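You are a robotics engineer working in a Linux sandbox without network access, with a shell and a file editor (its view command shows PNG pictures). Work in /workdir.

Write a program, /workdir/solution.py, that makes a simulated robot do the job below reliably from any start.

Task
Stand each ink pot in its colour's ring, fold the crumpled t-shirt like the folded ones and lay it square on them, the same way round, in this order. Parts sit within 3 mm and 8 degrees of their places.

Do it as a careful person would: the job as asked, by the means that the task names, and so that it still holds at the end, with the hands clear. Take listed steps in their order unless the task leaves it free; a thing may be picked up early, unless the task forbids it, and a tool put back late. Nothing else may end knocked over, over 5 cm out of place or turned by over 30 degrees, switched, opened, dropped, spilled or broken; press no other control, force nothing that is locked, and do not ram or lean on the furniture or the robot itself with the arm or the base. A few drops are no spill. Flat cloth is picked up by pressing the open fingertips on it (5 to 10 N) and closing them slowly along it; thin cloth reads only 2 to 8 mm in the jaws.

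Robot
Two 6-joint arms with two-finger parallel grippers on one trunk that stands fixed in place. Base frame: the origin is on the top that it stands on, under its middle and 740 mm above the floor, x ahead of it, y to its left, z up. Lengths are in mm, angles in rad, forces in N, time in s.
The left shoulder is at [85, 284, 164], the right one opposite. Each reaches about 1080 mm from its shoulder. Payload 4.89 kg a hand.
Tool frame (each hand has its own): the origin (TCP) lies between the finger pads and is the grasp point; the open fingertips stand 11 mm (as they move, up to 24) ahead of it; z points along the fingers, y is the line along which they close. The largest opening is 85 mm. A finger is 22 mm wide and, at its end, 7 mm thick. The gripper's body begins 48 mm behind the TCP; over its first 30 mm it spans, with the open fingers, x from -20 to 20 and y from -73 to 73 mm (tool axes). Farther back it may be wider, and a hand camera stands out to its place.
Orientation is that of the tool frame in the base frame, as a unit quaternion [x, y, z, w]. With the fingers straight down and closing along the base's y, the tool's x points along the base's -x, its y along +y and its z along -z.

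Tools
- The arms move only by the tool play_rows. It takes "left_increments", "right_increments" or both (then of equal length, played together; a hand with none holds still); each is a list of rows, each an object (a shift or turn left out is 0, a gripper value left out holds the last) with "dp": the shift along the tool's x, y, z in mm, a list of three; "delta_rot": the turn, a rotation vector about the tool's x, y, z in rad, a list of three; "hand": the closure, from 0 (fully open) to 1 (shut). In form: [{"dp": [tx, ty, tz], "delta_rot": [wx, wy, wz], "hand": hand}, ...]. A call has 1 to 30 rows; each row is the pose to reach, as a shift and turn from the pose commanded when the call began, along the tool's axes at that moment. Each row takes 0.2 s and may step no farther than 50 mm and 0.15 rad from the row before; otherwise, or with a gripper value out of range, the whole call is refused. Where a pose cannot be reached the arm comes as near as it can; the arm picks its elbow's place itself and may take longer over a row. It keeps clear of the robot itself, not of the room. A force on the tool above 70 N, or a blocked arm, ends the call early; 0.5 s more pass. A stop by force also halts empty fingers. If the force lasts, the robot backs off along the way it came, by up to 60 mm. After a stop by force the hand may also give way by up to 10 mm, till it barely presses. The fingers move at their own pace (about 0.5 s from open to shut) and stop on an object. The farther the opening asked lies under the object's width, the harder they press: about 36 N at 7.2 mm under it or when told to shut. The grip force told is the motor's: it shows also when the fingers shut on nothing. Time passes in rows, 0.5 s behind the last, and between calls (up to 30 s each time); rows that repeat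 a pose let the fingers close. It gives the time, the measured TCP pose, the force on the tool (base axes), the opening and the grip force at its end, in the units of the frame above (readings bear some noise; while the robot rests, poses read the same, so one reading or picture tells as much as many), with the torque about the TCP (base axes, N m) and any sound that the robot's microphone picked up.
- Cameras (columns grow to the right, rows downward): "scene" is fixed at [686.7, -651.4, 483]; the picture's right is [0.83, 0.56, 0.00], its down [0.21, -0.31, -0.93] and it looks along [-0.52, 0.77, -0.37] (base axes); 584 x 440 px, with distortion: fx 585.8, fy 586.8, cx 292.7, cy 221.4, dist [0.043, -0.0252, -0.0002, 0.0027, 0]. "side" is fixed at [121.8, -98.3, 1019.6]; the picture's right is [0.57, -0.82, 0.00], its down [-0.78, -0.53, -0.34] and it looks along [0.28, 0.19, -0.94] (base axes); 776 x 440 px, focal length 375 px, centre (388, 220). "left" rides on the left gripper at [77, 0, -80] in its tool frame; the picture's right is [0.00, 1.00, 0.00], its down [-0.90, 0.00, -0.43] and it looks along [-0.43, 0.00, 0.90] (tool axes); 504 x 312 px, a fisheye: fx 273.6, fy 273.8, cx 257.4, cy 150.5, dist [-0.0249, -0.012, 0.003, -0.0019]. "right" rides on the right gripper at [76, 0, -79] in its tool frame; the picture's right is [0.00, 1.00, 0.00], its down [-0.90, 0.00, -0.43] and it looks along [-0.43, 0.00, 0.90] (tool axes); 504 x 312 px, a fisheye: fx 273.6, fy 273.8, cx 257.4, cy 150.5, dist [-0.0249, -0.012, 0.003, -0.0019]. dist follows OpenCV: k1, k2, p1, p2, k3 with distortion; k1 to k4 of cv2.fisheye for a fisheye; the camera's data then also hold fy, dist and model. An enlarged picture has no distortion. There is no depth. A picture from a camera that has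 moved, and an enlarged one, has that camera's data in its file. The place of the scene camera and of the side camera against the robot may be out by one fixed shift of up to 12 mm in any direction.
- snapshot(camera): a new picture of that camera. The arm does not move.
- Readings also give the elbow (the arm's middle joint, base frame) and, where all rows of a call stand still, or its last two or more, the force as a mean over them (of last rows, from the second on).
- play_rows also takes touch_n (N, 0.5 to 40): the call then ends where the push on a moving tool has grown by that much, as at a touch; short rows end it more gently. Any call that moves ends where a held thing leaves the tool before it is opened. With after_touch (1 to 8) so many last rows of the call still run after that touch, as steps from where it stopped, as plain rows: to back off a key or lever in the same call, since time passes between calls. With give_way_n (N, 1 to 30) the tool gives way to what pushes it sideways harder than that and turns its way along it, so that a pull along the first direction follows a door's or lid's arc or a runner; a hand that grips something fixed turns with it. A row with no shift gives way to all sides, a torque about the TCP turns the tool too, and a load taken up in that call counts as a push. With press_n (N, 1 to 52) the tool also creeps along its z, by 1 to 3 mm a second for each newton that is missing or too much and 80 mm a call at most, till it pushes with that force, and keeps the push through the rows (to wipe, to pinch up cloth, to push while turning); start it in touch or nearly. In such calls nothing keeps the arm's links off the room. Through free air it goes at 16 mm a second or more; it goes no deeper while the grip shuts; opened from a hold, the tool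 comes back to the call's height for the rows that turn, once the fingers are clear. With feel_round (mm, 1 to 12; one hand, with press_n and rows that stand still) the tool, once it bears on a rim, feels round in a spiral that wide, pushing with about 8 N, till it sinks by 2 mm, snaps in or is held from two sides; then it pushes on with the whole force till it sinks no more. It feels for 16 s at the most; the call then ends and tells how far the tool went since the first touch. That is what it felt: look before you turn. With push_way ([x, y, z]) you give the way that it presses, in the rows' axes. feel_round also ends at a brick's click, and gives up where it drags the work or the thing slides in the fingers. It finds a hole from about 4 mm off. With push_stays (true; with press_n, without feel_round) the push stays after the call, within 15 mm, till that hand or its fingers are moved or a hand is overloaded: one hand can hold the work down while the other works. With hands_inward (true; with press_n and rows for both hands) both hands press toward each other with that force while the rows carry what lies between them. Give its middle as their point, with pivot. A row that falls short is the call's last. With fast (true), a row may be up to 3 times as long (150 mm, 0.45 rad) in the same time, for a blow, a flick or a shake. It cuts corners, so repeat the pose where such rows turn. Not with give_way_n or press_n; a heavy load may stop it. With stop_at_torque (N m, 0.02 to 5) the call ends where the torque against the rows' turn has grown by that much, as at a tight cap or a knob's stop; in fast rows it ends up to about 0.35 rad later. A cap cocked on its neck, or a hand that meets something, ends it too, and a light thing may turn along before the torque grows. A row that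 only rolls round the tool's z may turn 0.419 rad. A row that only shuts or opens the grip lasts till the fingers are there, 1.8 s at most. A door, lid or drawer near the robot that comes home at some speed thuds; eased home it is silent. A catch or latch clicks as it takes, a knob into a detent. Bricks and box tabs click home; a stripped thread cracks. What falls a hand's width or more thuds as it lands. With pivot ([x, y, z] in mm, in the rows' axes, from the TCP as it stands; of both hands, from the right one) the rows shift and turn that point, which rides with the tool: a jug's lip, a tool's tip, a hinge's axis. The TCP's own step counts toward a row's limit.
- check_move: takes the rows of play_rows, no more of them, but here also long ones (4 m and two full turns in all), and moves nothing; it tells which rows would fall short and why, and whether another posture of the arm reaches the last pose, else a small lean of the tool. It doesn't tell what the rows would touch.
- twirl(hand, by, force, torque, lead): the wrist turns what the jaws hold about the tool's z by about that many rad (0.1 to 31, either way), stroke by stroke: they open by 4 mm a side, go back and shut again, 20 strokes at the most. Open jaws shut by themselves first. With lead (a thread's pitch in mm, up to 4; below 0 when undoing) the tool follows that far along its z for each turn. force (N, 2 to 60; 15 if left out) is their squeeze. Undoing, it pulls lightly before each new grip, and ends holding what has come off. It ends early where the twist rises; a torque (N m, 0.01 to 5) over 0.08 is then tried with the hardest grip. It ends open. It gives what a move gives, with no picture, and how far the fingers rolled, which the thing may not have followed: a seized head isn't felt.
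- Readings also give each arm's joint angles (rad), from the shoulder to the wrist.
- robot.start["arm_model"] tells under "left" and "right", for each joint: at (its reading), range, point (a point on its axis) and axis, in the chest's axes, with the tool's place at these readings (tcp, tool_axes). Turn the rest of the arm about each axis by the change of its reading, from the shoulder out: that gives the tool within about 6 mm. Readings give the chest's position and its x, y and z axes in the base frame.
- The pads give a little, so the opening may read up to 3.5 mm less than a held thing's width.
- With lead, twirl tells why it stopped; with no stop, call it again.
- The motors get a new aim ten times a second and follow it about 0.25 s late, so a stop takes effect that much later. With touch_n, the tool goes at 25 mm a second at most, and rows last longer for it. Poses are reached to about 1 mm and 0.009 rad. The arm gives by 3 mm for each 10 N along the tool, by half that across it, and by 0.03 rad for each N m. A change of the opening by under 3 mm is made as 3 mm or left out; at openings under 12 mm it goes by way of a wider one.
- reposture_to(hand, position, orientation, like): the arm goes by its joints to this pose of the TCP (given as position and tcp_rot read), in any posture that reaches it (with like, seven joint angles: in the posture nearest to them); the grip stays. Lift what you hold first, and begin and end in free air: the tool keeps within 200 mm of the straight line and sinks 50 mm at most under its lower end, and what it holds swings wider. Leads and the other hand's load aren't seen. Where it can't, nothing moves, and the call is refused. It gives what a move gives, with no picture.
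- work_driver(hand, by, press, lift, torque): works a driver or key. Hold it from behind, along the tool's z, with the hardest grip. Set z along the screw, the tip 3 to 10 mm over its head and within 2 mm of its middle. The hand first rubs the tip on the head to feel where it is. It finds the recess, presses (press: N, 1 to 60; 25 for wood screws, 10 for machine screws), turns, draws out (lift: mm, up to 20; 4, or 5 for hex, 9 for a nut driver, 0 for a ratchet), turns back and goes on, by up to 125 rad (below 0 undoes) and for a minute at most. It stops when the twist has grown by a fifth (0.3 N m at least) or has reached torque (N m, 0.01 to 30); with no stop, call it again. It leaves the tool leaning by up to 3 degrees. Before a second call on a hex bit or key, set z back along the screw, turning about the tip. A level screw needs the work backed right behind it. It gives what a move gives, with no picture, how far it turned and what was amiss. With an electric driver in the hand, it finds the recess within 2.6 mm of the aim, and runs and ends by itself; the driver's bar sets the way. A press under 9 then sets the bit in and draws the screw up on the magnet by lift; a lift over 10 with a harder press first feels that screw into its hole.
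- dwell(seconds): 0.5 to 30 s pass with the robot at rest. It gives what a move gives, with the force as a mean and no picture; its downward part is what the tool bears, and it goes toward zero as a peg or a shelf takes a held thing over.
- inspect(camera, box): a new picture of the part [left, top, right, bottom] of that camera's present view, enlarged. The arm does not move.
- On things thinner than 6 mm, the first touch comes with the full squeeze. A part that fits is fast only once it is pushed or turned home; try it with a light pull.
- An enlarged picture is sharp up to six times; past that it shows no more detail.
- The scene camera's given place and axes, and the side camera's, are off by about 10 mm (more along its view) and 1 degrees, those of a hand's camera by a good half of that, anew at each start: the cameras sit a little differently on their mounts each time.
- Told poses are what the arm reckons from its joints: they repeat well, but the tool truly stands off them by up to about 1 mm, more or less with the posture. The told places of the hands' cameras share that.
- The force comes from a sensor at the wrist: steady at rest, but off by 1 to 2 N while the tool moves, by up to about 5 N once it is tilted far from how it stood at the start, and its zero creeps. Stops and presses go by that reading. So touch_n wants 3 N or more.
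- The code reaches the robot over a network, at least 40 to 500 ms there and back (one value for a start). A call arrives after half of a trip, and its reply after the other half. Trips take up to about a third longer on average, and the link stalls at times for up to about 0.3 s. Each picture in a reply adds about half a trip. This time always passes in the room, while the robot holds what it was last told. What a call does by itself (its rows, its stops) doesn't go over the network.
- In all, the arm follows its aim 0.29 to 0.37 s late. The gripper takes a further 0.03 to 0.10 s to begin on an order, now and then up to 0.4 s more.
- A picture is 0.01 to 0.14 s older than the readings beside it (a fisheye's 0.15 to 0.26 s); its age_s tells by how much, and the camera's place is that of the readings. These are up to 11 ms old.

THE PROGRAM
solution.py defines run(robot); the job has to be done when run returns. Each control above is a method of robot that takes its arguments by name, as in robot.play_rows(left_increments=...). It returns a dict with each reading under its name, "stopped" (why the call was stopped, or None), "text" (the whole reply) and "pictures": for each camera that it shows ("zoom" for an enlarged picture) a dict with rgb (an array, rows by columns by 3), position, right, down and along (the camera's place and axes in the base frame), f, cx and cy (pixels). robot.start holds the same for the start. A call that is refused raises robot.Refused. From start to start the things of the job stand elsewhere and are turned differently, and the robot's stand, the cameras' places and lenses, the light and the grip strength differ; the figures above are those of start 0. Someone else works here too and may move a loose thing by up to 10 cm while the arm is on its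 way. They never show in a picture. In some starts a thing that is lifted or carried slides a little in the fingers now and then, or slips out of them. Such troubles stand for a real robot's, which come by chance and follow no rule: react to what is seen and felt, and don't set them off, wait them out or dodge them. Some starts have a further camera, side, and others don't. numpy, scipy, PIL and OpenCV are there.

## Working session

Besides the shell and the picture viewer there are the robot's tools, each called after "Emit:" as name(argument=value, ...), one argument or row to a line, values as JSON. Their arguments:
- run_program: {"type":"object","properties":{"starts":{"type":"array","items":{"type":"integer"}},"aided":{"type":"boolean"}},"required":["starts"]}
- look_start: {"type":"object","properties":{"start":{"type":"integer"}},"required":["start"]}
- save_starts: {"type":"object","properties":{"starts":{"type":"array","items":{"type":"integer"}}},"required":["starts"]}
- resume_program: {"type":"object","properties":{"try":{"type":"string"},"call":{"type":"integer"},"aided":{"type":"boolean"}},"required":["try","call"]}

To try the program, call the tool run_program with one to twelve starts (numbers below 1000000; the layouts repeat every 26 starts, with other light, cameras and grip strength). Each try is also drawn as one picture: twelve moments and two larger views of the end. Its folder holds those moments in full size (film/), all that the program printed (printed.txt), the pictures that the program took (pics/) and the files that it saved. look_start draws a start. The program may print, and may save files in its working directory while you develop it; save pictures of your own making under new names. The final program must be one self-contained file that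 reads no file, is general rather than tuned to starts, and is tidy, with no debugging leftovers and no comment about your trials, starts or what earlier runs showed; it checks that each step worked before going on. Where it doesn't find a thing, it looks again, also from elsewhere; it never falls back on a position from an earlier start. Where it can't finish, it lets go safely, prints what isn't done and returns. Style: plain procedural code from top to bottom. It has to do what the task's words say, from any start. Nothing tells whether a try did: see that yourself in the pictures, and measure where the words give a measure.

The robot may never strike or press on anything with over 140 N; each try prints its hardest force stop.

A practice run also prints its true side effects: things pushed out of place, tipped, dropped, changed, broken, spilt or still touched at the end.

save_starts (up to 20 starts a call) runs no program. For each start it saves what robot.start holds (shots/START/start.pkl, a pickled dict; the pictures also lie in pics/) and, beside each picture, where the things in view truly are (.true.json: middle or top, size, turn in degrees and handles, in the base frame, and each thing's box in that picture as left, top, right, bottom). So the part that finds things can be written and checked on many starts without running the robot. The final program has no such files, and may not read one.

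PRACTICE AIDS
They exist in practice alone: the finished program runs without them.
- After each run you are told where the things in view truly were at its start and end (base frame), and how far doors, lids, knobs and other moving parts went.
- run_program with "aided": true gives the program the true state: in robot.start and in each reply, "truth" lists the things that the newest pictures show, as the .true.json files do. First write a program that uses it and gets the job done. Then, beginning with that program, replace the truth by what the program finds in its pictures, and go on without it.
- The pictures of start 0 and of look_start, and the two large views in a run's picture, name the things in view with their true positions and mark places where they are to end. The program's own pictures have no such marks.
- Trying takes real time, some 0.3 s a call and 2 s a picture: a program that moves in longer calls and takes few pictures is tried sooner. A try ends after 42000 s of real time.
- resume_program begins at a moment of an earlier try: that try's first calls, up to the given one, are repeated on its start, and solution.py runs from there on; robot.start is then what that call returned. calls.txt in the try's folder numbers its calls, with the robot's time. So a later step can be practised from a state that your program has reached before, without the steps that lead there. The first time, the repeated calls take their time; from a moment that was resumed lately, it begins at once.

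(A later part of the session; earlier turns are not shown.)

```bash
cd /workdir; cat src/25_plan.py src/70_tracks.py
```

```text
# ---------------------------------------------------------------- paths that leave room

ROOM = 32.                           # mm of clearance that counts as ample
TIGHT = 2.                           # and the least that will do


def tilt_to(z):
    """The shortest turn from fingers-down to fingers along z."""
    return spin(np.cross(-UP, z), np.degrees(np.arccos(np.clip(-z[2], -1, 1))))


def swing_of(hand, wrist):
    """Heading of the arm's plane, and the wrist's bearing and distance from the arm's foot."""
    bearing, radius = outward(hand, wrist), max(distance(wrist, FOOT[hand]), WRIST_SIDE + 1)
    return bearing + (1 if hand == 'left' else -1) * np.degrees(np.arcsin(WRIST_SIDE / radius)), bearing, radius


def arc(hand, a, b, bulge):
    """Closely spaced poses from a to b that go round the arm's foot, `bulge` mm wider halfway, and never wind the wrist through its stop."""
    ends = []
    for p, R in (a, b):
        swing, bearing, radius = swing_of(hand, p - TOOL * R[:, 2])
        ends.append(np.r_[bearing, radius, p[2], wrap(heading(-(tilt_to(R[:, 2]).T @ R)[:, 0]) - swing), R[:, 2]])
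    poses = []
    for t in np.linspace(0, 1, 17)[1:-1]:
        bearing, radius, z, twist, *along = ends[0] + t * (ends[1] - ends[0])
        wrist, along = at(FOOT[hand][:2] + (radius + bulge * np.sin(np.pi * t)) * direction(bearing), 0), unit(along)
        poses.append((at(wrist + TOOL * along, z), tilt_to(along) @ down(swing_of(hand, wrist)[0] + twist)))
    return poses + [b]


def spaced(poses, count=None):
    """Rows along a chain of poses, as few as the row limits allow or `count` of them."""
    cost = [max(np.linalg.norm(b[0] - a[0]) / 47, angle_between(a[1], b[1]) / 0.14, 1e-6) for a, b in zip(poses, poses[1:])]
    marks = np.r_[0, np.cumsum(cost)]
    rows = []
    for mark in np.linspace(0, marks[-1], (count or int(np.ceil(marks[-1]))) + 1)[1:]:
        k = min(np.searchsorted(marks, mark, 'right'), len(cost)) - 1
        rows.append(between(poses[k], poses[k + 1], (mark - marks[k]) / cost[k]))
    return rows


def chain_to(hand, start, goal, floor, bulge):
    """Poses from start to goal: straight up to `floor`, across, and straight down."""
    up, over = [(at(p, max(p[2], floor)), R) for p, R in (start, goal)]
    return [start, up] + arc(hand, up, over, bulge) + [goal]


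def rest_pose(hand):
    """Out of the way, on the arm's own side."""
    rests = [(at(FOOT[hand][:2] + 480 * direction(bearing), 260), down(bearing)) for bearing in np.arange(40, -40, -10) * (1 if hand == 'left' else -1)]
    return rests[np.argmax(np.minimum(arm_room(hand, *zip(*rests))[1], 2 * ROOM))]


def room_alone(hand, p, R):
    """The arm's least room at each pose while the other arm rests."""
    balls, room = arm_room(hand, p, R)
    return np.minimum(room, gap_between(balls, arm_balls(other_hand(hand), *rest_pose(other_hand(hand)))[0]))


def orders_of_travel(goals, floor):
    """Ways to reach the goals, the plainest first. Each is a list of stages: the goals of that stage, and the height to keep."""
    for height in (floor, floor + 120):
        yield [(goals, height)]
        for first in HANDS if len(goals) == 2 else ():
            yield [({hand: goals[hand]}, height) for hand in (first, other_hand(first))]
    for height in (floor, floor + 150):
        for first in HANDS:
            second = other_hand(first)
            yield [({hand: goal}, height) for hand, goal in ((first, rest_pose(first)), (second, goals.get(second)), (first, goals.get(first))) if goal]
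        yield [({hand: rest_pose(hand) for hand in HANDS}, height), (goals, height)]


def parted(poses, gap):
    """Poses of both hands, each moved by `gap` away from the other."""
    away = at(unit(unit((poses['left'][0] - poses['right'][0])[:2]) + [0, 1]), 0)
    return {hand: (poses[hand][0] + side * gap * away, poses[hand][1]) for hand, side in zip(HANDS, (1, -1))}


def ways_of_travel(goals, floor):
    """The orders of travel, then the same with wider arcs, and with the hands parting first or closing in at last."""
    for bulge in (0, 80, -60):
        yield from ((bulge, stages) for stages in orders_of_travel(goals, floor))
    for before, after in ((0, 60), (60, 0), (60, 60), (0, 120), (120, 0)) if len(goals) == 2 else ():
        first = [(parted({hand: pose(hand) for hand in HANDS}, before), floor)] * bool(before)
        yield from ((0, first + stages + [(goals, 0)] * bool(after)) for stages in orders_of_travel(parted(goals, after), floor))


def plan_travel(goals, floor, wanted, slowness=1):
    best = -1e9, None
    for bulge, stages in ways_of_travel(goals, floor):
        where, paths = {hand: pose(hand) for hand in HANDS}, {hand: [] for hand in HANDS}
        for targets, height in stages:
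            chains = {hand: chain_to(hand, where[hand], goal, height, bulge) for hand, goal in targets.items()}
            count = slowness * max(len(spaced(chain)) for chain in chains.values())
            for hand in HANDS:
                paths[hand] += spaced(chains[hand], count) if hand in chains else [where[hand]] * count
            where.update(targets)
        paths = {hand: paths[hand] for hand in HANDS if any(hand in targets for targets, _ in stages)}
        room = room_along(paths)
        if room > best[0] + 3:
            best = room, paths
        if room >= min(wanted, room_along({hand: path[:1] + path[-1:] for hand, path in paths.items()}) - 3):
            break
    log('   travel room', best[0]); best[0] < 5 and why_room(best[1])  # DEV
    if best[0] < min(TIGHT, room_along({hand: [pose(hand)] for hand in goals})) - 5:
        raise GiveUp('the arms have no room to get where they have to')
    return best[1]


def travel(goals, floor=120., openings=None, slowness=1):
    """Bring the hands to their goals (hand -> pose) through free air. Returns None, or why they stopped, as when a held thing is lost."""
    for attempt in range(3):
        paths = plan_travel(goals, floor + 40 * attempt, ROOM * (1 + attempt), slowness)
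        count = len(next(iter(paths.values())))
        late = {hand: [None] * min(2, count - 1) + [gap] * count for hand, gap in (openings or {}).items()}
        why = play(paths, late)
        if why and ('blocked' in why or 'limit' in why):
            raise GiveUp('an arm has met something on its way')
        if why is None or STATE['reading']['stopped']:
            return why
        if attempt == 1:
            play(plan_travel({hand: rest_pose(hand) for hand in HANDS}, floor, ROOM))
    raise GiveUp('the arms cannot get where they have to')


def travel_alone(hand, goal, floor=120., opening=None):
    """One hand goes to its goal while the other makes way."""
    return travel({hand: goal, other_hand(hand): rest_pose(other_hand(hand))}, floor, None if opening is None else {hand: opening})


def tip_pose(tip, R):
    """The pose at which the lowest edge of the shut fingertips is as high as `tip`, and their middle is over it."""
    return np.asarray(tip, float) - TIP * R[..., 2] + UP * 11 * abs(R[..., 2, :1]), R


TILTS = np.array([(pitch, roll) for roll in (0, 15, -15, 30, -30, 45, -45) for pitch in (0, 10, -10, 20, -20, 32, -32, 45, -45, 58, -58)])
TILTED = np.array([down(0, *tilt) for tilt in TILTS])


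def crowding(room):
    return np.maximum(ROOM - room, 0) ** 2 / 4


def curtains(tracks):
    """For each pair of waypoints, points (as balls) of the cloth that hangs between them."""
    tops = np.linspace(*np.array(tracks)[..., :3], 5, axis=1)
    return np.hstack([np.dstack([tops * [1, 1, share], 0 * tops[..., 0]]) for share in (1, 0.8, 0.6, 0.4)])


def leanings(hand, track, cloth, turn, keep):
    """For each waypoint the likeliest tilts of this hand: their costs, numbers, positions, rotations and arm balls."""
    frames = []
    for n, (x, y, z, closing) in enumerate(track):
        # On the table both fingertips must touch, and near it an opening finger must not dig in.
        count = 9 if n == 0 else 55 if n == len(track) - 1 or z < 20 else len(TILTS)
        p, R = tip_pose([x, y, z], spin(UP, closing + turn) @ TILTED[:count])
        balls, room = arm_room(hand, p, R)
        above = []
        if n in (0, len(track) - 1):
            room = np.minimum(room, arm_room(hand, p + 80 * UP, R)[1] + 10)       # the hand comes and goes from above
            above = [arm_balls(hand, p + 60 * UP, R)[0]]
        cost = np.hypot(*TILTS[:count].T) ** 2 / (50 if n == 0 else 150 if n == len(track) - 1 else 600) + crowding(room)
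        cost += 2 * abs(abs(turn) - 90) * (n == 0)
        if z > 150:
            cost += crowding(gap_between(balls[:, :6], cloth[n]) - 10) / 2            # the cloth must not brush the shoulder
        best = np.argsort(cost)[:keep]
        if room.max() < TIGHT - 5:
            return None
        frames.append((cost[best], best, p[best], R[best], np.stack([balls] + above, 1)[best, :, SHOULDER_BALLS:]))
    return frames


def least_cost(frames):
    return sum(frame_[0].min() for frame_ in frames)


def unwrung(ways):
    """The leanings once for each way to pinch, with a cost for pitching away from it in the air, which fans out folded layers."""
    variants = []
    for first, *rest in ways:
        for k in range(len(first[0])):
            twists = [(p[:, 2] > 200) * abs(TILTS[numbers, 0] - TILTS[first[1][k], 0]) for _, numbers, p, _, _ in rest]
            variants.append([[part[k:k + 1] for part in first]] + [(f[0] + np.maximum(twist - 28, 0) ** 2 / 25, *f[1:]) for f, twist in zip(rest, twists)])
    return sorted(variants, key=least_cost)


def ways_to_follow(hand, track, cloth, keep):
    """The leanings for either way round of the hand; where both are cramped, also for pinches that are more and more askew."""
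    ways = []
    for askew, bearable in ((0, 0), (20, 70), (45, 700), (65, 700)):
        if min(map(least_cost, ways), default=1e9) > bearable:
            ways += filter(None, (leanings(hand, track, cloth, turn, keep) for turn in sorted({90 - askew, 90 + askew, askew - 90, -90 - askew})))
    return sorted(ways, key=least_cost)[:3]


def lean_together(first, second):
    """The smoothest run of tilts for both hands that keeps the arms apart: its cost, and each hand's poses."""
    totals = []
    for n, (a, b) in enumerate(zip(first, second)):
        total = a[0][:, None] + b[0][None] + crowding(gap_between(a[4][:, None], b[4][None]).min(2))
        if n:
            total = total + ((totals[-1][:, None] + change(first, n)[:, :, None]).min(0)[:, :, None] + change(second, n)).min(1)
        totals.append(total)
    picks = [np.unravel_index(totals[-1].argmin(), totals[-1].shape)]
    for n in range(len(totals) - 1, 0, -1):
        before = totals[n - 1] + change(first, n)[:, picks[0][0], None] + change(second, n)[None, :, picks[0][1]]
        picks.insert(0, np.unravel_index(before.argmin(), before.shape))
    return totals[-1].min(), [[(f[2][pick[k]], f[3][pick[k]]) for f, pick in zip(frames, picks)] for k, frames in enumerate((first, second))]


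def change(frames, n):
    """Cost of going from each tilt at the waypoint before n to each tilt at n."""
    length = np.linalg.norm(frames[n][2].mean(0) - frames[n - 1][2].mean(0))
    return ((TILTS[frames[n - 1][1]][:, None] - TILTS[frames[n][1]][None]) ** 2).sum(2) / (30 + length)


def crossed(spots):
    """Whether the arms would have to reach across each other, which they cannot do from apart."""
    return all(side * wrap(outward(hand, spots[hand]) - outward(hand, spots[other_hand(hand)])) < 0 for hand, side in zip(HANDS, (1, -1)))


def room_of(plan):
    return room_along(rows_through(plan, {hand: poses[0] for hand, poses in plan.items()}, 30))


def plan_grips(tracks, keep=24, limit=1e9, folded=False):
    """Which hand follows which of two tracks, and how it leans on the way. A track's waypoints are x, y, z of the fingertips and the
    heading along which the fingers close; the first is where they pinch. Returns a cost and hand -> poses, or None."""
    best = limit, None
    for hands in (HANDS, HANDS[::-1]):
        if any(crossed({hand: track[n] for hand, track in zip(hands, tracks)}) for n in (0, -1)):
            continue
        options = []
        for hand, track in zip(hands, tracks):
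            options.append(ways_to_follow(hand, track, curtains(tracks), keep) if all(options) else [])
        options = [unwrung(ways) for ways in options] if folded else options
        for first in options[0]:
            for second in options[1]:
                if least_cost(first + second) < best[0]:
                    cost, poses = lean_together(first, second)
                    plan = dict(zip(hands, poses))
                    cost += 2 * crowding(room_of(plan)) if cost < best[0] else 0
                    if cost < best[0]:
                        best = cost, plan
    return best


# ---------------------------------------------------------------- the fingertips' tracks, and where there is room for them

HEM, SLEEVE = 137., 203.             # half the spans at which the shirt is held by its hem and by its sleeves
TAPER = 13.                          # each side is folded this much farther in at the hem than at the chest
HOLD = 72.                           # a folded shirt is held this far to each side of its middle, just inside its folds
IDLE_HEIGHT = 130.                   # a hand whose track begins this high takes no part
PAY_OUT = 50.                        # the last leg of a fold, along which the open jaws lay the edge flat
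# Waypoints (u, z). The shirt is swung so that its hem lands first; it is laid more slowly once it hangs from the hem.
SWING = [(110, 376), (0, 366), (-115, 346), (-115, 276), (-65, 191), (-5, 116), (55, 56), (100, 21), (120, 12)]
SWUNG_HEM = -140.
LAY = [(70, 455), (255, 440), (265, 425), (185, 385), (-5, 195), (-195, 14)]


def abreast(F, waypoints, half, closing):
    """Waypoints (u, z) for two hands side by side, their fingers closing at this angle to u."""
    return [[np.r_[place(F, u, side * half, z), F[2] + closing] for side in (1, -1)] for u, z in waypoints]


def weave(pairs, spacing=90.):
    """Two tracks through pairs of waypoints, with further ones where the pair goes far or turns much."""
    pairs = np.array(pairs, float)
    middles, halves = pairs[:, :, :3].mean(1), (pairs[:, 0, :3] - pairs[:, 1, :3]) / 2
    turns = np.unwrap(np.degrees(np.arctan2(halves[:, 1], halves[:, 0])), period=360)
    twists = np.unwrap(pairs[:, :, 3] - turns[:, None], period=180, axis=0)
    states = np.c_[middles, np.hypot(halves[:, 0], halves[:, 1]), halves[:, 2], turns, twists]
    filled = [states[0]]
    for a, b in zip(states, states[1:]):
        count = int(np.ceil(max(np.linalg.norm(b[:3] - a[:3]) / spacing, abs(b[5] - a[5]) / 20, 0.1)))
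        filled += [a + (b - a) * (n + 1) / count for n in range(count)]
    return [[np.r_[s[:3] + side * at(s[3] * direction(s[5]), s[4]), s[5] + s[6 + k]] for s in filled] for k, side in enumerate((1, -1))]


def frame_between(left, right):
    return frame((np.asarray(left)[:2] + right[:2]) / 2, heading(np.asarray(left)[:2] - right[:2]) - 90)


def sleeve_tracks(pinches, F):
    """Lift by the sleeves, spread them, and swing the shirt down onto F."""
    start = frame_between(*pinches)
    pairs = [[np.r_[x, y, z, closing] for x, y, closing in pinches] for z in (0.5, 45)] + abreast(start, [(20, 150)], 160, 90)
    if outside(np.linspace(start, F, 10), STATE['rack'], RACK_HALF).min() < 40:           # the hem has to pass over the pots
        pairs += abreast(start, [(0, 455)], SLEEVE - 25, 90) + abreast(F, [(SWING[0][0], 455)], SLEEVE, 90)
    else:
        pairs += abreast(start, [(0, 360)], SLEEVE - 25, 90)
    return weave(pairs + abreast(F, SWING, SLEEVE, 90))


def passing_tracks(pinch, side, goal):
    """One hand draws the left (1) or the right (-1) sleeve out over the table to this place, while the other stays at rest."""
    end = np.r_[goal, pinch[2] + wrap(heading(goal - pinch[:2]) - 90 * side - pinch[2])]
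    way = [(0, 0.5), (0, 22), (0.2, 25), (0.4, 25), (0.6, 25), (0.8, 25), (1, 20), (1, 8)]
    idle = rest_pose(far_hand(pinch))[0]
    return [[np.insert(pinch + share * (end - pinch), 2, z) for share, z in way],
            [np.r_[at(idle, IDLE_HEIGHT), outward(far_hand(pinch), idle) + 90]] * len(way)]


def passing_place(pinch):
    """Where the far hand can take a sleeve that lies out of its reach: on the way to that arm, and short of the rack."""
    foot = FOOT[far_hand(pinch)][:2]
    spots = np.linspace(pinch[:2], foot + 890 * unit(pinch[:2] - foot), 40)
    return spots[np.minimum.accumulate(outside(spots, STATE['rack'], RACK_HALF)) > min(100, outside(pinch, STATE['rack'], RACK_HALF) - 1)][-1]


def hem_tracks(corners, F):
    """Lift by the corners of the hem till the shirt hangs free, and lay it flat on F."""
    start = frame_between(*corners)
    half = distance(*corners) / 2 - 15
    return weave(abreast(start, [(14, 0.5)], half, 0) + abreast(start, [(20, 60)], (half + HEM) / 2, 0)
                 + abreast(start, [(20, 200), (40, 330), (80, 450)], HEM, 0) + abreast(F, LAY, HEM, 0))


def side_tracks(F, side, holds, line):
    """Fold one side over at `line` from the middle, and farther in toward the hem, which is to end up hidden under the chest.
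    holds: (u, distance of the edge from the middle) for each hand that takes part."""
    tracks = []
    for u, edge in holds:
        reach = max(edge - line - 28 + np.interp(u, [-LENGTH + 20, -CUFF], [TAPER, 0]), 26)      # the closing fingers draw the shirt toward them
        arch = [(1, 0.5), (0.6, 0.5 * reach + 8), (0, 0.8 * reach + 10), (-0.6, 0.5 * reach + 14), (-0.95, 14), (-0.95 - 25 / reach, 18)]
        tracks.append([np.r_[place(F, u, side * (edge - 14 - (1 - share) * reach), z), F[2] + 90] for share, z in arch])
    if len(holds) == 1:
        tracks.append([np.r_[place(F, u - 280 * np.sign(u + LENGTH / 2), side * line, IDLE_HEIGHT), F[2] + 90]] * len(arch))
    return tracks


def half_tracks(F, holds, length):
    """Fold the hem up onto the shoulders, so that this length is left. holds: (u, v) of the hem's edge at the left and the right hand."""
    crease, tracks = -length - 10, []                           # the closing fingers draw the shirt toward them
    for hem, v in holds:
        reach = crease - hem - 16
        arch = [(1, -1.5), (0.7, 0.45 * reach + 10), (0, 0.85 * reach + 10), (-0.7, 0.45 * reach + 25), (-0.95, 28), (-0.95 - PAY_OUT / reach, 28)]
        tracks.append([np.r_[place(F, crease - share * reach, v, z), F[2]] for share, z in arch])
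    return weave(list(zip(*tracks)))


def packet_tracks(F, pile, half, top):
    """Lift the folded shirt by its fold, at the origin of F, and lay it on the pile so that its underside comes on top.
    It goes by way of the pile's middle, which keeps it off the arm's shoulder."""
    hang = 2 * half[0] - 20
    lift = [(17, 3), (20, 60), (40, 170), (70, top + hang + 45)]
    lay = [(0, top + hang + 45), (half[0] + 18, top + hang + 45), (half[0] + 16, top + hang + 2), (half[0] - 20, top + hang - 25),
           (37 - half[0], top + 26), (37 - half[0] - PAY_OUT, top + 32)]
    return weave(abreast(F, lift, HOLD, 0) + abreast(frame(pile, pile[2] + 180), [(-u, z) for u, z in lay], HOLD, 0))


def free_frames(lies, sweeps, blocks):
    """Frames all over the top at which the points `lies` (u, half width) are on it, and nothing stands in the rectangles `sweeps`
    (u from, u to, half width). Each comes with a cost for the margin that it lacks."""
    obstacles = [at(centre, radius) for centre, radius in ((FOOT['left'], 80), (FOOT['right'], 80), ((0, 0), 60), ((-80, 0), 45))]
    for F, half, _ in blocks:
        obstacles += list(place(F, *np.meshgrid(*[np.linspace(-h, h, 6) for h in half]), 10.).reshape(-1, 3))
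    obstacles = np.array(obstacles)
    grid = place(BASE, *np.meshgrid(np.arange(100, 800, 15), np.arange(-400, 601, 15))).reshape(-1, 3)[:, :2]
    frames = []
    for angle in range(-180, 180, 10):
        corners = np.array([place(frame((0, 0), angle), u, side * half)[:2] for u, half in lies for side in (1, -1)])
        margins = [on_table(grid[:, None] + corners).min(1)]
        for low, high, half in sweeps:
            swept = frame((low + high) / 2 * direction(angle), angle)
            margins.append((outside(obstacles[:, :2] - grid[:, None], swept, [(high - low) / 2, half]) - obstacles[:, 2]).min(1))
        frames += [(crowding(margin).sum(), frame(xy, angle)) for xy, margin in zip(grid, np.transpose(margins)) if margin.min() > 0]
    return frames


def strain(tracks):
    """A rough measure of how ill two tracks suit the arms."""
    tracks = np.array(tracks)[:, ::2, :2]
    costs = []
    for hands in (HANDS, HANDS[::-1]):
        spans = np.linalg.norm(tracks - [[FOOT[hand][:2]] for hand in hands], axis=2)
        apart = (tracks[0] - tracks[1]) @ unit(FOOT[hands[0]][:2] - FOOT[hands[1]][:2])
        costs.append(np.mean(np.maximum(spans - 700, 0) ** 2 + 3 * np.maximum(370 - spans, 0) ** 2) + np.mean(np.maximum(60 - apart, 0) ** 2))
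    return min(costs) + 3 * np.mean(np.maximum(260 - np.linalg.norm(tracks, axis=2), 0) ** 2)


def best_frame(frames, steps, tries):
    """The frame at which the arms can best follow all the tracks that steps(frame) gives: first among frames that lie well apart,
    then among the neighbours of the few best."""
    rated = []

    def apart(F, other):
        return distance(F, other) + 2.5 * abs(wrap(F[2] - other[2]))

    def rate(options, count, spacing, slack):
        count += len(rated)
        for total, F in options:
            if len(rated) < count and all(apart(F, other) > spacing for _, other in rated):
                limit = min([cost for cost, _ in rated] + [1e9]) + slack
                for tracks in steps(F):
                    total += 2 * len(tracks[0]) + plan_grips(tracks, 12, limit - total)[0] if total < limit else 0
                rated.append((total if total < min(limit, 1e8) else np.inf, F))
                log('   frame', F, rated[-1][0])  # DEV
        rated.sort(key=lambda option: option[0])

    rate(sorted(frames, key=lambda option: 20 * option[0] + sum(strain(tracks) for tracks in steps(option[1]))), tries, 50, 250)
    if not rated or rated[0][0] == np.inf:
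        raise GiveUp('there is no place where both arms can work the t-shirt and bring it to the pile')
    seeds = []
    for cost, F in rated:
        seeds += [F] * bool(cost < np.inf and all(apart(F, other) > 130 for other in seeds))
    for seed in seeds[:3]:
        rate(sorted(frames, key=lambda option: apart(option[1], seed)), tries // 4, 20, 0)
    rate(sorted(frames, key=lambda option: apart(option[1], rated[0][1])), tries // 3, 10, 0)
    log('BEST', rated[0], 'of', len(frames))  # DEV
    return rated[0][1]


def choose_places(pinches, pile, half, top):
    """Where to swing the shirt down, and where to lay it flat for folding. pile: where that will lie when the shirt is laid on it."""
    def hem_of(F, u):
        return [place(F, u, side * (HEM + 15))[:2] for side in (1, -1)]

    def folding(F):
        holds = [(20 - LENGTH / 2, BODY - 5), (LENGTH / 2 - CUFF, BODY + 35)]
        return ([side_tracks(F, side, holds, half[1]) for side in (1, -1)]
                + [half_tracks(frame(place(F, LENGTH / 2, 0), F[2]), [(-LENGTH - 8, HOLD - 6), (-LENGTH - 8, 6 - HOLD)], 2 * half[0]),
                   packet_tracks(F, pile, half, top), hem_tracks(hem_of(F, SWUNG_HEM), F)])

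    end, blocks = LENGTH / 2, STATE['blocks'] + [(pile, half, top)]
    frames = free_frames([(-end, BODY + 10), (end - 90, SLEEVE - 12), (end, 70)], [(-end - 15, end + 55, BODY + 20), (30, end + 30, SLEEVE + 15)], blocks)
    flat = best_frame(frames, folding, 48)
    frames = free_frames([(SWUNG_HEM - 20, BODY + 10), (130, SLEEVE - 10)], [(SWUNG_HEM - 50, 160, BODY + 25), (30, 160, SLEEVE + 20)], blocks)
    frames = [(cost, F) for cost, F in frames if abs(wrap(F[2] - flat[2])) < 100]
    return best_frame(frames, lambda F: [sleeve_tracks(pinches, F), hem_tracks(hem_of(F, SWUNG_HEM), flat)], 24), flat
```

```bash
cd /workdir; cat dev/x48.py; cat dev/x46.py; cat dev/build.sh dev/release.sh; grep -h "sliding" runs/047*/log.txt | cut -c1-260; cat /tmp/f1.py
```

```text
def both():
    r = STATE['robot'].snapshot(camera='left')
    t = sorted([t for t in r.get('truth') or [] if t['name'].startswith('folded')], key=lambda t: -t['centre'][2])
    return [np.r_[local(TT, x['centre']), x['yaw'] - TT[2]] for x in t]
def run(robot):
    global TT
    STATE.update({'robot': robot, 'reading': robot.start, 'walls': [], 'blocks': [], 'edges': [], 'mount': {hand: np.zeros(6) for hand in HANDS}, 'gains': {}})
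    TT = T = true_room(); top = np.array([362., 614, 91])
    V = [(46, 8, 16), (46, 8, 7), (20, 8, 7), (46, 16, 7), (46, 4.5, 7), (62, 8, 7)]
    V = V[START // 26 % 6:] + V[:START // 26 % 6]
    R = down(T[2] + 64, 42)
    for d, N, step in V:
        for sign in (-1, 1):
            p = tip_pose(place(T, top[0] - 4, top[1] + sign * d, 42), R)[0]
            if 'first' not in STATE: travel_alone('left', (p + 50 * UP, R), opening=0); STATE['first'] = 1
            else: move({'left': [(p + 50 * UP, R)]})
            b = both()
            if len(b) < 2: log('unseen'); return
            move({'left': [(p - 14 * UP, R)]}, 14, touch_n=5)
            play({'left': [pose('left')] * 10}, press_n=N, push_way=(-R[2]).tolist())
            p = pose('left')[0]; go = at(sign * direction(T[2] + 90), 0)
            move({'left': [(p + 8 * go, R), (p + 110 * go, R)]}, [min(step, 16 if step > 10 else 3), step], press_n=N, push_way=(-R[2]).tolist())
            F = STATE['reading']['left_force']
            move({'left': [raised(pose('left'), 55)]})
            a = both()
            if len(a) < 2: log('unseen'); return
            top = a[0]
            log('RES', d, N, step, sign, 'top', a[0] - b[0], 'low', a[1] - b[1], 'slip', (a[0] - b[0] - a[1] + b[1])[1] * sign, 'offset', (a[0] - a[1])[:2], F)
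DRAW_AT, DRAW_PRESS, KEEP = {27: (45, 8, 0), 53: (45, 8, 1), 28: (45, 5, 1), 54: (60, 8, 0), 38: (45, 12, 1), 40: (45, 8, 1)}[START]

def run(robot):
    STATE.update({'robot': robot, 'reading': robot.start, 'walls': [(np.array([-1., 0.]), 235.)], 'blocks': [], 'edges': [],
                  'mount': {hand: np.zeros(6) for hand in HANDS}, 'gains': {}, 'looked again': False})
    note_truth(robot.start)
    try:
        pictures, rack, heap, pile = survey(); T = table_frame()
        if far_reach(pile) < 1150: return
        STATE['rack'] = rack
        home, half = look_at_pile(pile); dev_piles()
        berth = frame(place(facing(home, FOOT['right']), 105, 0), home[2])
        pile, half = fetch_pile(home, half, berth)
        push_pile_back(pile, half, home)
    except GiveUp as e: log('GAVE UP', str(e))
#!/bin/bash
# build.sh extra files...
cd /workdir; cat src/[0-9]*.py dev/devlib.py "$@" > solution.py; python3 -m py_compile solution.py && echo built; date
#!/bin/bash
# the clean, self-contained program
cd /workdir; cat src/[0-9]*.py | grep -v '# DEV$' > solution.py; python3 -m py_compile solution.py && python3 -m pyflakes solution.py 2>/dev/null; grep -nE '\b(log|tag|dev_[a-z]+|true_[a-z]+|why_room|note_[a-z]+)\(' solution.py | grep -v 'np\.log('; wc -l solution.py; date
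sliding left 0.0 61.0 [[796.6, 486.0, 68.3, 13.2, 14.4, -53.6, -19.5], [725.8, 408.5, 68.3, 13.2, 14.4, -53.6, -19.5]]
sliding left 0.0 50.5 [[668.2, 343.2, 28.0, 21.3, 24.8, -46.7, -32.7], [754.3, 439.7, 28.0, 22.1, 24.1, -46.7, -32.7]]
sliding left 21.0 56.2 [[1028.1, 735.1, 67.7, 30.0, 18.2, -44.9, -35.1], [961.0, 662.8, 68.3, 16.7, 10.1, -53.6, -19.5]]
sliding left 0.0 52.6 [[907.6, 602.8, 28.0, 22.5, 23.7, -46.7, -32.7], [992.7, 692.7, 28.0, 22.6, 23.6, -46.7, -32.7]]
sliding left 48.0 44.6 [[1064.0, 766.6, 65.4, 43.2, 12.2, -35.1, -44.9], [997.5, 693.2, 68.3, 27.4, 7.8, -49.4, -28.5]]
sliding left 7.0 36.5 [[947.1, 630.7, 28.0, 22.6, 23.6, -46.7, -32.7], [1034.9, 723.0, 27.2, 26.6, 27.3, -42.4, -38.1]]
sliding left 31.8 30.2 [[1054.3, 769.8, 66.7, 38.7, 11.3, -40.3, -40.3], [990.2, 696.3, 68.3, 18.7, 5.5, -53.6, -19.5]]
sliding left 0.4 30.8 [[942.2, 634.8, 28.0, 21.4, 24.7, -46.7, -32.7], [1026.5, 728.4, 28.0, 22.6, 23.7, -46.7, -32.7]]
sliding left 0.4 30.8 [[898.9, 606.1, 28.0, 23.0, 23.2, -46.7, -32.7], [1026.5, 728.4, 28.0, 22.6, 23.7, -46.7, -32.7]]
sliding left 0.4 30.8 [[891.5, 598.6, 28.0, 23.3, 22.9, -46.7, -32.7], [1026.5, 728.4, 28.0, 22.6, 23.7, -46.7, -32.7]]
sliding left 0.4 30.8 [[970.3, 673.3, 28.0, 23.1, 23.1, -46.7, -32.7], [1026.5, 728.4, 28.0, 22.6, 23.7, -46.7, -32.7]]
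sliding left 0.0 55.0 [[789.3, 489.4, 68.3, 13.5, 14.1, -53.6, -19.5], [716.6, 413.6, 68.3, 13.5, 14.1, -53.6, -19.5]]
sliding left 0.0 45.2 [[656.0, 351.7, 28.0, 22.6, 23.6, -46.7, -32.7], [746.0, 444.3, 28.0, 22.6, 23.6, -46.7, -32.7]]
sliding left 28.0 53.5 [[1042.9, 746.3, 66.7, 34.2, 21.3, -40.3, -40.3], [978.6, 674.2, 68.3, 16.5, 10.3, -53.6, -19.5]]
sliding left 0.0 50.1 [[910.3, 605.8, 28.0, 23.1, 23.1, -46.7, -32.7], [995.9, 689.6, 28.0, 22.3, 23.9, -46.7, -32.7]]
__name__='x'; exec(open('/workdir/dev/places.py').read()); os.environ['QUIET']='1'
def twist(plan):
    out=[]
    for a,b in zip(plan['left'],plan['right']):
        d=unit(a[0]+TIP*a[1][:,2]-b[0]-TIP*b[1][:,2]); out.append([np.degrees(np.arcsin(R[:,2]@d)) for _,R in (a,b)])
    return np.array(out)
for n in map(int,sys.argv[1:]):
    t0=time.time(); pinches,home,half=setup(n); T=table_frame(n); tt=lambda F:np.r_[local(T,F),wrap(F[2]-T[2])].round().tolist()
    berth=berth_of(home,half); print(n,'berth',tt(berth),far_reach(berth),'pinches',[tt(p) for p in pinches],[round(far_reach(p)) for p in pinches])
    if min(map(far_reach,pinches))>1000:
        k=int(far_reach(pinches[1])<far_reach(pinches[0])); goal=passing_place(pinches[k]); tr=passing_tracks(pinches[k],1-2*k,goal)
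        pinches[k]=np.delete(tr[0][-1],2); print('  pass',k,tt(pinches[k]),far_reach(goal),rooms(tr))
    B=list(STATE['blocks']); os.environ['QUIET']=''
    away=heading(home[:2]-berth[:2]); sliding(np.linspace(frame(home,away),frame(berth,away),8),36-half[1],42,(0,15,-15,30,-30),(20,30,38,45,52))
    start=facing(berth,home); sliding(np.vstack([frame(place(start,-25,0),start[2]),np.linspace(start,frame(home,start[2]),8)]),-half[1]-12,3,(0,),(35,28,42,48))
    STATE['blocks']=B; os.environ['QUIET']='1'
    try: swung,flat=choose_places(pinches,berth,half,42.)
    except GiveUp as e: print(n,'GIVEUP',e); continue
    t1=time.time()-t0; hem=[place(swung,SWUNG_HEM,s*152)[:2] for s in (1,-1)]; holds=[(20-215,152),(110,192)]
    pk=packet_tracks(flat,berth,half,42.); t=twist(plan_grips(pk,folded=True)[1])
    print('  ',tt(swung),tt(flat),[rooms(t) for t in (sleeve_tracks(pinches,swung),hem_tracks(hem,flat),side_tracks(flat,1,holds,91),side_tracks(flat,-1,holds,91),half_tracks(frame(place(flat,215,0),flat[2]),[(-438,66),(-438,-66)],218),pk)],int(t1),(t[-7:]-t[0]).T.round().astype(int).tolist(),flush=True)
    for name,tr in (('side-1',side_tracks(flat,-1,holds,91)),('half',half_tracks(frame(place(flat,215,0),flat[2]),[(-438,66),(-438,-66)],218))):
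        c,plan=plan_grips(tr)
        for h,v in plan.items(): print('   ',name,h,[(local(T,p).round().astype(int).tolist(),int(wrap(heading(R[:,1])-flat[2])),int(np.degrees(np.arccos(-R[2,2])))) for p,R in v])
```

```bash
cd /workdir; cat src/60_cloth.py src/20_arm.py
```

```text
# ---------------------------------------------------------------- seeing cloth

PIXEL = 1.5                          # mm, in the views from above that outlines are taken from
LENGTH, BODY, CUFF = 430., 157., 110.    # the shirt's length and half width, and how far below the collar the cuffs begin


def cloth_patch(pictures, middle, z, keep_off=()):
    """The patch of cloth about `middle`, put together from these pictures: its points, its outline (anticlockwise),
    how vivid it is at each point, and the share of the outline that was in plain view. None if there is no cloth."""
    offsets = np.arange(-340, 340, PIXEL)
    grid = place(frame(middle, 0), offsets[:, None], offsets[None])[..., :2]
    free = np.all([on_table(grid) > -5] + [outside(grid, F, half) > 6 for F, half in keep_off], axis=0)
    cloth, known, vivid = np.zeros(free.shape, bool), np.zeros(free.shape, bool), np.zeros(free.shape)
    for picture in pictures:
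        rgb, seen = plan_view(picture, frame(middle, 0), offsets, offsets, z)
        new = ndimage.binary_erosion(seen, iterations=3) & ~known
        cloth[new] = cloth_mask(rgb, seen & free, PIXEL)[new]
        vivid[new] = np.linalg.norm(tints(rgb)[0] - [0.04, -0.07], axis=2)[new]
        known |= new
    labels, count = ndimage.label(ndimage.binary_fill_holes(cloth))
    if not count:
        return None
    mask = labels == 1 + np.argmax(ndimage.sum(np.exp(-(offsets[:, None] ** 2 + offsets ** 2) / 150 ** 2), labels, range(1, count + 1)))
    j, i = max(cv2.findContours(mask.astype(np.uint8), cv2.RETR_EXTERNAL, cv2.CHAIN_APPROX_NONE)[0], key=len)[:, 0].T
    outline = grid[i, j]
    turning = cv2.contourArea(outline.astype(np.float32), True)
    return {'points': grid[mask], 'outline': outline[::1 if turning > 0 else -1], 'vivid': vivid[mask],
            'plain': ndimage.binary_erosion(known, iterations=3)[i, j].mean(), 'area': mask.sum() * PIXEL ** 2}


def find_sleeves(outline):
    """The sleeves are the lobes at both ends of the longest stretch of outline without a notch, which is the shoulder line.
    Returns a pinch (x, y, closing) on the left and on the right one, as seen from the shoulders; or None."""
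    hull = np.sort(cv2.convexHull(outline.astype(np.float32), returnPoints=False)[:, 0])
    notches = []
    for a, b in zip(hull, np.r_[hull[1:], hull[0] + len(outline)]):
        stretch = outline[np.arange(a, b + 1) % len(outline)]
        depths = local(frame(stretch[0], heading(stretch[-1] - stretch[0])), stretch)[:, 1]
        if depths.max() > 20:
            notches.append((a, b))
    if len(notches) < 2:
        return None
    before, after = max(zip(notches, notches[1:] + notches[:1]), key=lambda pair: (pair[1][0] - pair[0][1]) % len(outline))
    shoulders = np.roll(outline, -before[1], 0)[:(after[0] - before[1]) % len(outline) + 1]
    pinches = []
    for line, inward in ((shoulders, 90), (shoulders[::-1], -90)):
        # The pinch goes across the sleeve's upper edge, a little short of the corner of the cuff.
        near = line[:np.argmax(np.linalg.norm(line - line[0], axis=1) > 90) + 1]
        corner = np.argmax(near @ direction(heading(near[-1] - near[len(near) // 2]) - 1.45 * inward))
        upper = line[corner:][np.linalg.norm(line[corner:] - line[corner], axis=1) < 42]
        across = heading(upper[-1] - upper[0]) + inward
        pinches.append(np.r_[upper.mean(0) + 15 * direction(across), across])
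    return pinches


def find_pile(patch):
    """The pile's frame, with u toward the collar, and its half sides."""
    middle, sides, angle = cv2.minAreaRect(patch['outline'].astype(np.float32))
    F, half = frame(middle, angle + 90 * (sides[1] > sides[0])), np.array([max(sides), min(sides)]) / 2
    q = local(F, patch['points'])
    # The neck is scooped out of the collar end, and the print lies toward the other.
    scoops = [(side * q[abs(abs(q[:, 1]) - 55) < 15, 0]).max() - (side * q[abs(q[:, 1]) < 15, 0]).max() for side in (1, -1)]
    printed = (patch['vivid'] > 0.35) & (abs(q) < half - 20).all(1)
    votes = (scoops[0] - scoops[1]) / 8 - (q[printed, 0].mean() / 25 if printed.sum() > 100 else 0)
    log('pile', F, 2 * half, 'scoops', scoops, 'votes x10', 10 * votes)  # DEV
    return frame(F, F[2] + 180 * (votes < 0)), half


def print_area(patch):
    """How much of the print on the shirt's front shows, in square mm."""
    return (patch['vivid'] > 0.35).sum() * PIXEL ** 2


def look_at_cloth(middle, axis, radius, z=4., keep_off=None, hands=HANDS):
    """Look down on the cloth within `radius` of a place, from further sides while part of its outline is hidden. Returns its patch."""
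    height, lead = max(2.15 * radius, 380), 8
    views = [(*viewpoint(hand, middle, axis + turn, height, lead), hand) for hand in hands for turn in (0, 90, 180, 270)]
    views = [(cost + 12 * (hand != 'left') + abs(wrap(heading(-view[1][:, 0]) - outward(hand, middle))) / 15, view, hand) for cost, view, hand in views]
    pictures, patch = [], None
    for cost, view, hand in sorted(views, key=lambda option: option[0])[:3]:
        if cost > 130 or patch is not None and patch['plain'] > 0.97:
            break
        travel_alone(hand, view, opening=OPENING)
        lens = STATE['robot'].start['pictures'][hand]
        box = box_about(hand, (lens['cx'], lens['cy'] - lens['f'] * np.radians(lead)), 1.1 * lens['f'] * np.arctan(radius / height))
        pictures.append(take(hand, None if pictures else box))
        patch = cloth_patch(pictures, middle, z, [block[:2] for block in STATE['blocks']] if keep_off is None else keep_off)
        log('look', hand, cost, patch and (patch['area'] / 100, 100 * patch['plain'])); true_shirt(); dev_outline(pictures[0], patch, z)  # DEV
    if patch is None:
        raise GiveUp('the cloth is not to be seen')
    return dict(patch, picture=pictures[0])


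def match_camera(hand, heap):
    """Find how a camera that saw too little of the rack sits on its mount: it has to see the heap's outline where the other one does."""
    tag('match')  # DEV
    anchor, patch = [look_at_cloth(heap, outward(h, heap), 210, 8., hands=[h]) for h in (other_hand(hand), hand)]
    nearest = spatial.cKDTree(anchor['outline']).query
    pixels = project(patch['picture'], np.c_[patch['outline'], np.full(len(patch['outline']), 8.)][::5])

    def misses(mount):
        return np.r_[0.15 * nearest(on_plane(mounted(patch['picture'], mount), pixels, 8.)[:, :2])[0], 0.4 * mount / MOUNT_PLAY]

    fit = optimize.least_squares(misses, np.zeros(6), loss='soft_l1', f_scale=0.4, diff_step=0.05, x_scale=MOUNT_PLAY)
    log('match', fit.x[:3], 10 * fit.x[3:], 'median miss x10', 10 * np.median(fit.fun[:-6]) / 0.15)  # DEV
    if (abs(fit.x) < 3 * MOUNT_PLAY).all():
        STATE['mount'][hand] = fit.x


def extent(q, axis, at_, band=3.):
    """The least and greatest coordinate along `axis` of the points whose other coordinate is near `at_`."""
    off = abs(q[:, 1 - axis] - at_)
    near = q[off <= max(band, off.min()), axis]
    return np.array([near.min(), near.max()])


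def edge_at(q, axis, end, stations):
    """Where the low (0) or high (1) edge along `axis` lies, over these stations of the other coordinate."""
    return float(np.median([extent(q, axis, station)[end] for station in stations]))


def hem_corners(patch, F):
    """The left and the right corner of the hem, which lies toward low u."""
    q = local(F, patch['outline'])
    corners = [q[np.argmax(side * q[:, 1] - 1.2 * q[:, 0])] for side in (1, -1)]
    q = local(F, patch['points'])
    # A corner may be rounded or tucked in: go by the edges that meet in it.
    return [place(F, edge_at(q, 0, 0, v - side * np.arange(8, 26, 4)), edge_at(q, 1, (side + 1) // 2, u + np.arange(8, 26, 4)))[:2]
            for side, (u, v) in zip((1, -1), corners)]


def collar_tips(q):
    """The two points, left and right of the neck, at which the shirt reaches farthest along u."""
    halves = [q[side * q[:, 1] >= min(10, (side * q[:, 1]).max())] for side in (1, -1)]
    return np.array([half[half[:, 0] > half[:, 0].max() - 5].mean(0) + [2, 0] for half in halves])


def shirt_frame(patch, F):
    """The frame of a shirt that lies at full length, roughly as F: u toward the collar, the origin between its tips.
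    Also returns the u of the hem."""
    for _ in range(2):
        q = local(F, patch['points'])
        hem, tips = edge_at(q, 0, 0, np.arange(-60, 61, 20)), collar_tips(q)
        collar = tips.mean(0)
        stations = hem + np.arange(40, 221, 20)
        edges = np.array([extent(q, 1, u) for u in stations])
        lopsided = 1.4 * BODY < np.median(np.diff(edges)) < 1.85 * BODY             # only the left side is folded in: go by the right
        middles = edges[:, 0] + BODY + 3 if lopsided else edges.mean(1)
        trust = 0.1 + 2 * (80 < tips[0, 1] - tips[1, 1] < 150)
        slope, offset = np.polyfit(np.r_[stations, collar[0]], np.r_[middles, collar[1]], 1, w=[1] * len(stations) + [trust])
        F = frame(place(F, collar[0], offset + slope * collar[0]), F[2] + np.degrees(np.arctan(slope)))
    log('frame', F, 'hem', hem - collar[0], 'tips', tips, 'edges', [extent(q, 1, u) for u in collar[0] - np.array([40, 100, 200, 300, 390])])  # DEV
    return F, hem - collar[0]


def side_holds(patch, F, side, line):
    """Where to take what lies beyond `line` on one side of the shirt, as u and the edge's distance from the middle: toward the hem and
    toward the cuff, or in one place if it is too short for both hands."""
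    q = local(F, patch['points']) * [1, side]
    flap = q[q[:, 1] > min(line + 16, q[:, 1].max() - 10)]
    stations = [flap[:, 0].min() + 20, min(flap[:, 0].max() - 15, -CUFF)]
    holds = [(u, extent(q, 1, u, 7)[1]) for u in stations]
    if stations[1] - stations[0] > 170 and min(edge for _, edge in holds) > line + 12:
        return holds
    return [(flap[flap[:, 1] > flap[:, 1].max() - 8, 0].mean(), flap[:, 1].max() - 2)]


def has_moved(hand, patch, spot):
    """Whether the cloth about this spot now lies otherwise than its patch says, as the hand's camera sees it from close by."""
    offsets = np.arange(-90, 90, PIXEL)
    rgb, seen = plan_view(take(hand), frame(spot, 0), offsets, offsets, 5.)
    cells = np.round((patch['points'] - spot[:2] + 90) / PIXEL).astype(int)
    was = np.zeros(seen.shape, bool)
    was[tuple(cells[((cells >= 0) & (cells < len(offsets))).all(1)].T)] = True
    grid = place(frame(spot, 0), offsets[:, None], offsets[None])
    seen &= np.all([on_table(grid) > 0] + [outside(grid, F, half) > top for F, half, top in STATE['blocks']], axis=0)
    near = ndimage.binary_erosion(seen, iterations=4) & (np.hypot(offsets[:, None], offsets) < 60)
    differs = opened(near & (cloth_mask(rgb, seen, PIXEL) != closed(was, 1)), 9 / PIXEL)
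    log('   moved?', differs.sum() * PIXEL ** 2, 'of', near.sum() * PIXEL ** 2)  # DEV
    return differs.sum() > 0.2 * near.sum()


# ---------------------------------------------------------------- the arms' shape, and room for it

FOOT = {'left': np.array([60., 420., 164.]), 'right': np.array([60., -420., 164.])}     # where an arm's first two axes meet
UPPER_ARM, FOREARM, WRIST_SIDE, WRIST, TOOL = 425., 392., 133.5, 100., 242.
# Balls (x, y, z, radius) that cover each link in its own axes, with the margin that the robot keeps from itself.
LINKS = [np.array(balls, float) for balls in (
    [(0, 0, -105, 82), (0, 0, 5, 77)],
    [(80, 0, 0, 75), (143, 0, 0, 84), *[(138, y, 0, 56) for y in range(95, 356, 65)], (166, 425, 0, 75), (70, 425, 0, 66)],
    [*[(7, y, 0, 52) for y in range(10, 336, 65)], (2, 392, 0, 60), (64, 392, 0, 42), (126, 392, 0, 52)],
    [(-48, 0, 0, 44), (0, -28, 0, 50), (0, 34, 0, 47)],
    [(0, 0, -160, 42), (0, 0, -110, 34), (0, 48, -59, 24), (0, -48, -59, 24), (83, 0, -102, 23), (-50, 0, -94, 28), (0, 0, -8, 30), (0, 0, 11, 26)])]
SHOULDER_BALLS, WRIST_BALLS, FINGER_BALLS = 2, 20, 29                                   # where these begin among an arm's balls
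TRUNK_BALLS = np.array([(6, 0, 25, 52), (-5, 0, 75, 38), (10, 0, 118, 24), (-70, 0, 118, 32),
                        *[(24 - 0.215 * z, 0, z, 19) for z in range(150, 900, 40)]], float)
SILL_DEPTH, SILL_HEIGHT = 72., 222.  # the window sill that sticks out of the wall behind the arms


def arm_balls(hand, p, R):
    """Balls (x, y, z, radius) that cover the arm with its tool at each of these poses, and the room left in its joints (mm)."""
    p, R = np.reshape(p, (-1, 3)), np.reshape(R, (-1, 3, 3))
    base = FOOT[hand] + 0 * p
    side = -1. if hand == 'left' else 1.
    wrist = p - TOOL * R[:, :, 2]
    x, y, _ = (wrist - base).T
    radius = np.hypot(x, y)
    swing = np.arctan2(y, x) - side * np.arcsin(WRIST_SIDE / np.maximum(radius, WRIST_SIDE + 1))
    out = np.c_[np.cos(swing), np.sin(swing), 0 * swing]
    across = side * np.cross(UP, out)
    link = side * np.cross(R[:, :, 2], across)
    bend = np.linalg.norm(link, axis=1)
    link /= np.maximum(bend, 1e-6)[:, None]
    forearm_end = wrist - WRIST_SIDE * across - WRIST * link
    h, v = ((forearm_end - base) * out).sum(1), (forearm_end - base)[:, 2]
    span = np.hypot(h, v)
    lift = np.arctan2(v, h) + np.arccos(np.clip((UPPER_ARM ** 2 + span ** 2 - FOREARM ** 2) / (2 * UPPER_ARM * span), -1, 1))
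    upper = UPPER_ARM * (np.cos(lift)[:, None] * out + np.sin(lift)[:, None] * UP)
    roll = np.arctan2((R[:, :, 1] * link).sum(1), -(R[:, :, 0] * link).sum(1))
    room = np.min([3 * (UPPER_ARM + FOREARM - 2 - span), span - 150, radius - WRIST_SIDE - 40,
                   300 * (2.95 - abs(roll)), 300 * (bend - 0.3)], axis=0)
    elbow = base + upper
    frames = [(base, np.eye(3)), (base, np.dstack([across, upper / UPPER_ARM])), (elbow, np.dstack([across, (forearm_end - elbow) / FOREARM])),
              (wrist, np.dstack([link, R[:, :, 2]])), (p, R)]
    centres = [origin[:, None] + balls[:, :axes.shape[-1]] @ np.swapaxes(axes, -1, -2) for (origin, axes), balls in zip(frames, LINKS)]
    return np.dstack([np.hstack(centres), np.tile(np.vstack(LINKS)[:, 3], (len(p), 1))]), room


def gap_between(a, b):
    """Least gap between two sets of balls, over any leading axes."""
    a, b = a.astype(np.float32), b.astype(np.float32)
    square = (a[..., :3] ** 2).sum(-1)[..., :, None] + (b[..., :3] ** 2).sum(-1)[..., None, :] - 2 * a[..., :3] @ np.swapaxes(b[..., :3], -1, -2)
    return (np.sqrt(np.maximum(square, 0)) - a[..., :, None, 3] - b[..., None, :, 3]).min((-1, -2))


def outside(points, F, half):
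    """How far points lie outside the rectangle with these half sides, as seen from above."""
    return np.linalg.norm(np.maximum(abs(local(F, points)) - half, 0), axis=-1)


def arm_room(hand, p, R):
    """The arm's balls at each pose, and its least room there: in its joints, to the table, walls, trunk, itself and what stands about."""
    balls, room = arm_balls(hand, p, R)
    moving, links = balls[:, SHOULDER_BALLS:], balls[:, SHOULDER_BALLS:FINGER_BALLS]
    rooms = [room, (links[..., 2] - links[..., 3]).min(1) + 12, gap_between(balls[:, WRIST_BALLS:], balls[:, :9]), gap_between(moving, TRUNK_BALLS)]
    for normal, limit in STATE['walls']:
        gap = limit - moving[..., :2] @ normal
        if normal[0] < -0.3:
            gap = np.minimum(gap - 25, np.hypot(np.maximum(gap - SILL_DEPTH, 0), np.maximum(abs(moving[..., 2] - SILL_HEIGHT) - 25, 0)))
        rooms.append((gap - moving[..., 3]).min(1) + 6)
    rooms += [(np.hypot(outside(links, F, half), np.maximum(links[..., 2] - top, 0)) - links[..., 3]).min(1) + 12 for F, half, top in STATE['blocks']]
    return balls, np.min(rooms, axis=0)


def room_along(paths):
    """Least room while the hands play these rows together; a hand without rows stands still."""
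    arms = {hand: arm_room(hand, *zip(*paths.get(hand, [pose(hand)]))) for hand in HANDS}
    return float(min(gap_between(arms['left'][0], arms['right'][0]).min(), *(arms[hand][1].min() for hand in paths)))


def other_hand(hand):
    return 'right' if hand == 'left' else 'left'


def far_hand(spot):
    return max(HANDS, key=lambda hand: distance(spot, FOOT[hand]))


def far_reach(spot):
    """How far a place is from the foot of the arm that has farther to go."""
    return distance(spot, FOOT[far_hand(spot)])


def outward(hand, p):
    """Heading from the arm's foot to p."""
    return heading(np.asarray(p)[:2] - FOOT[hand][:2])
```

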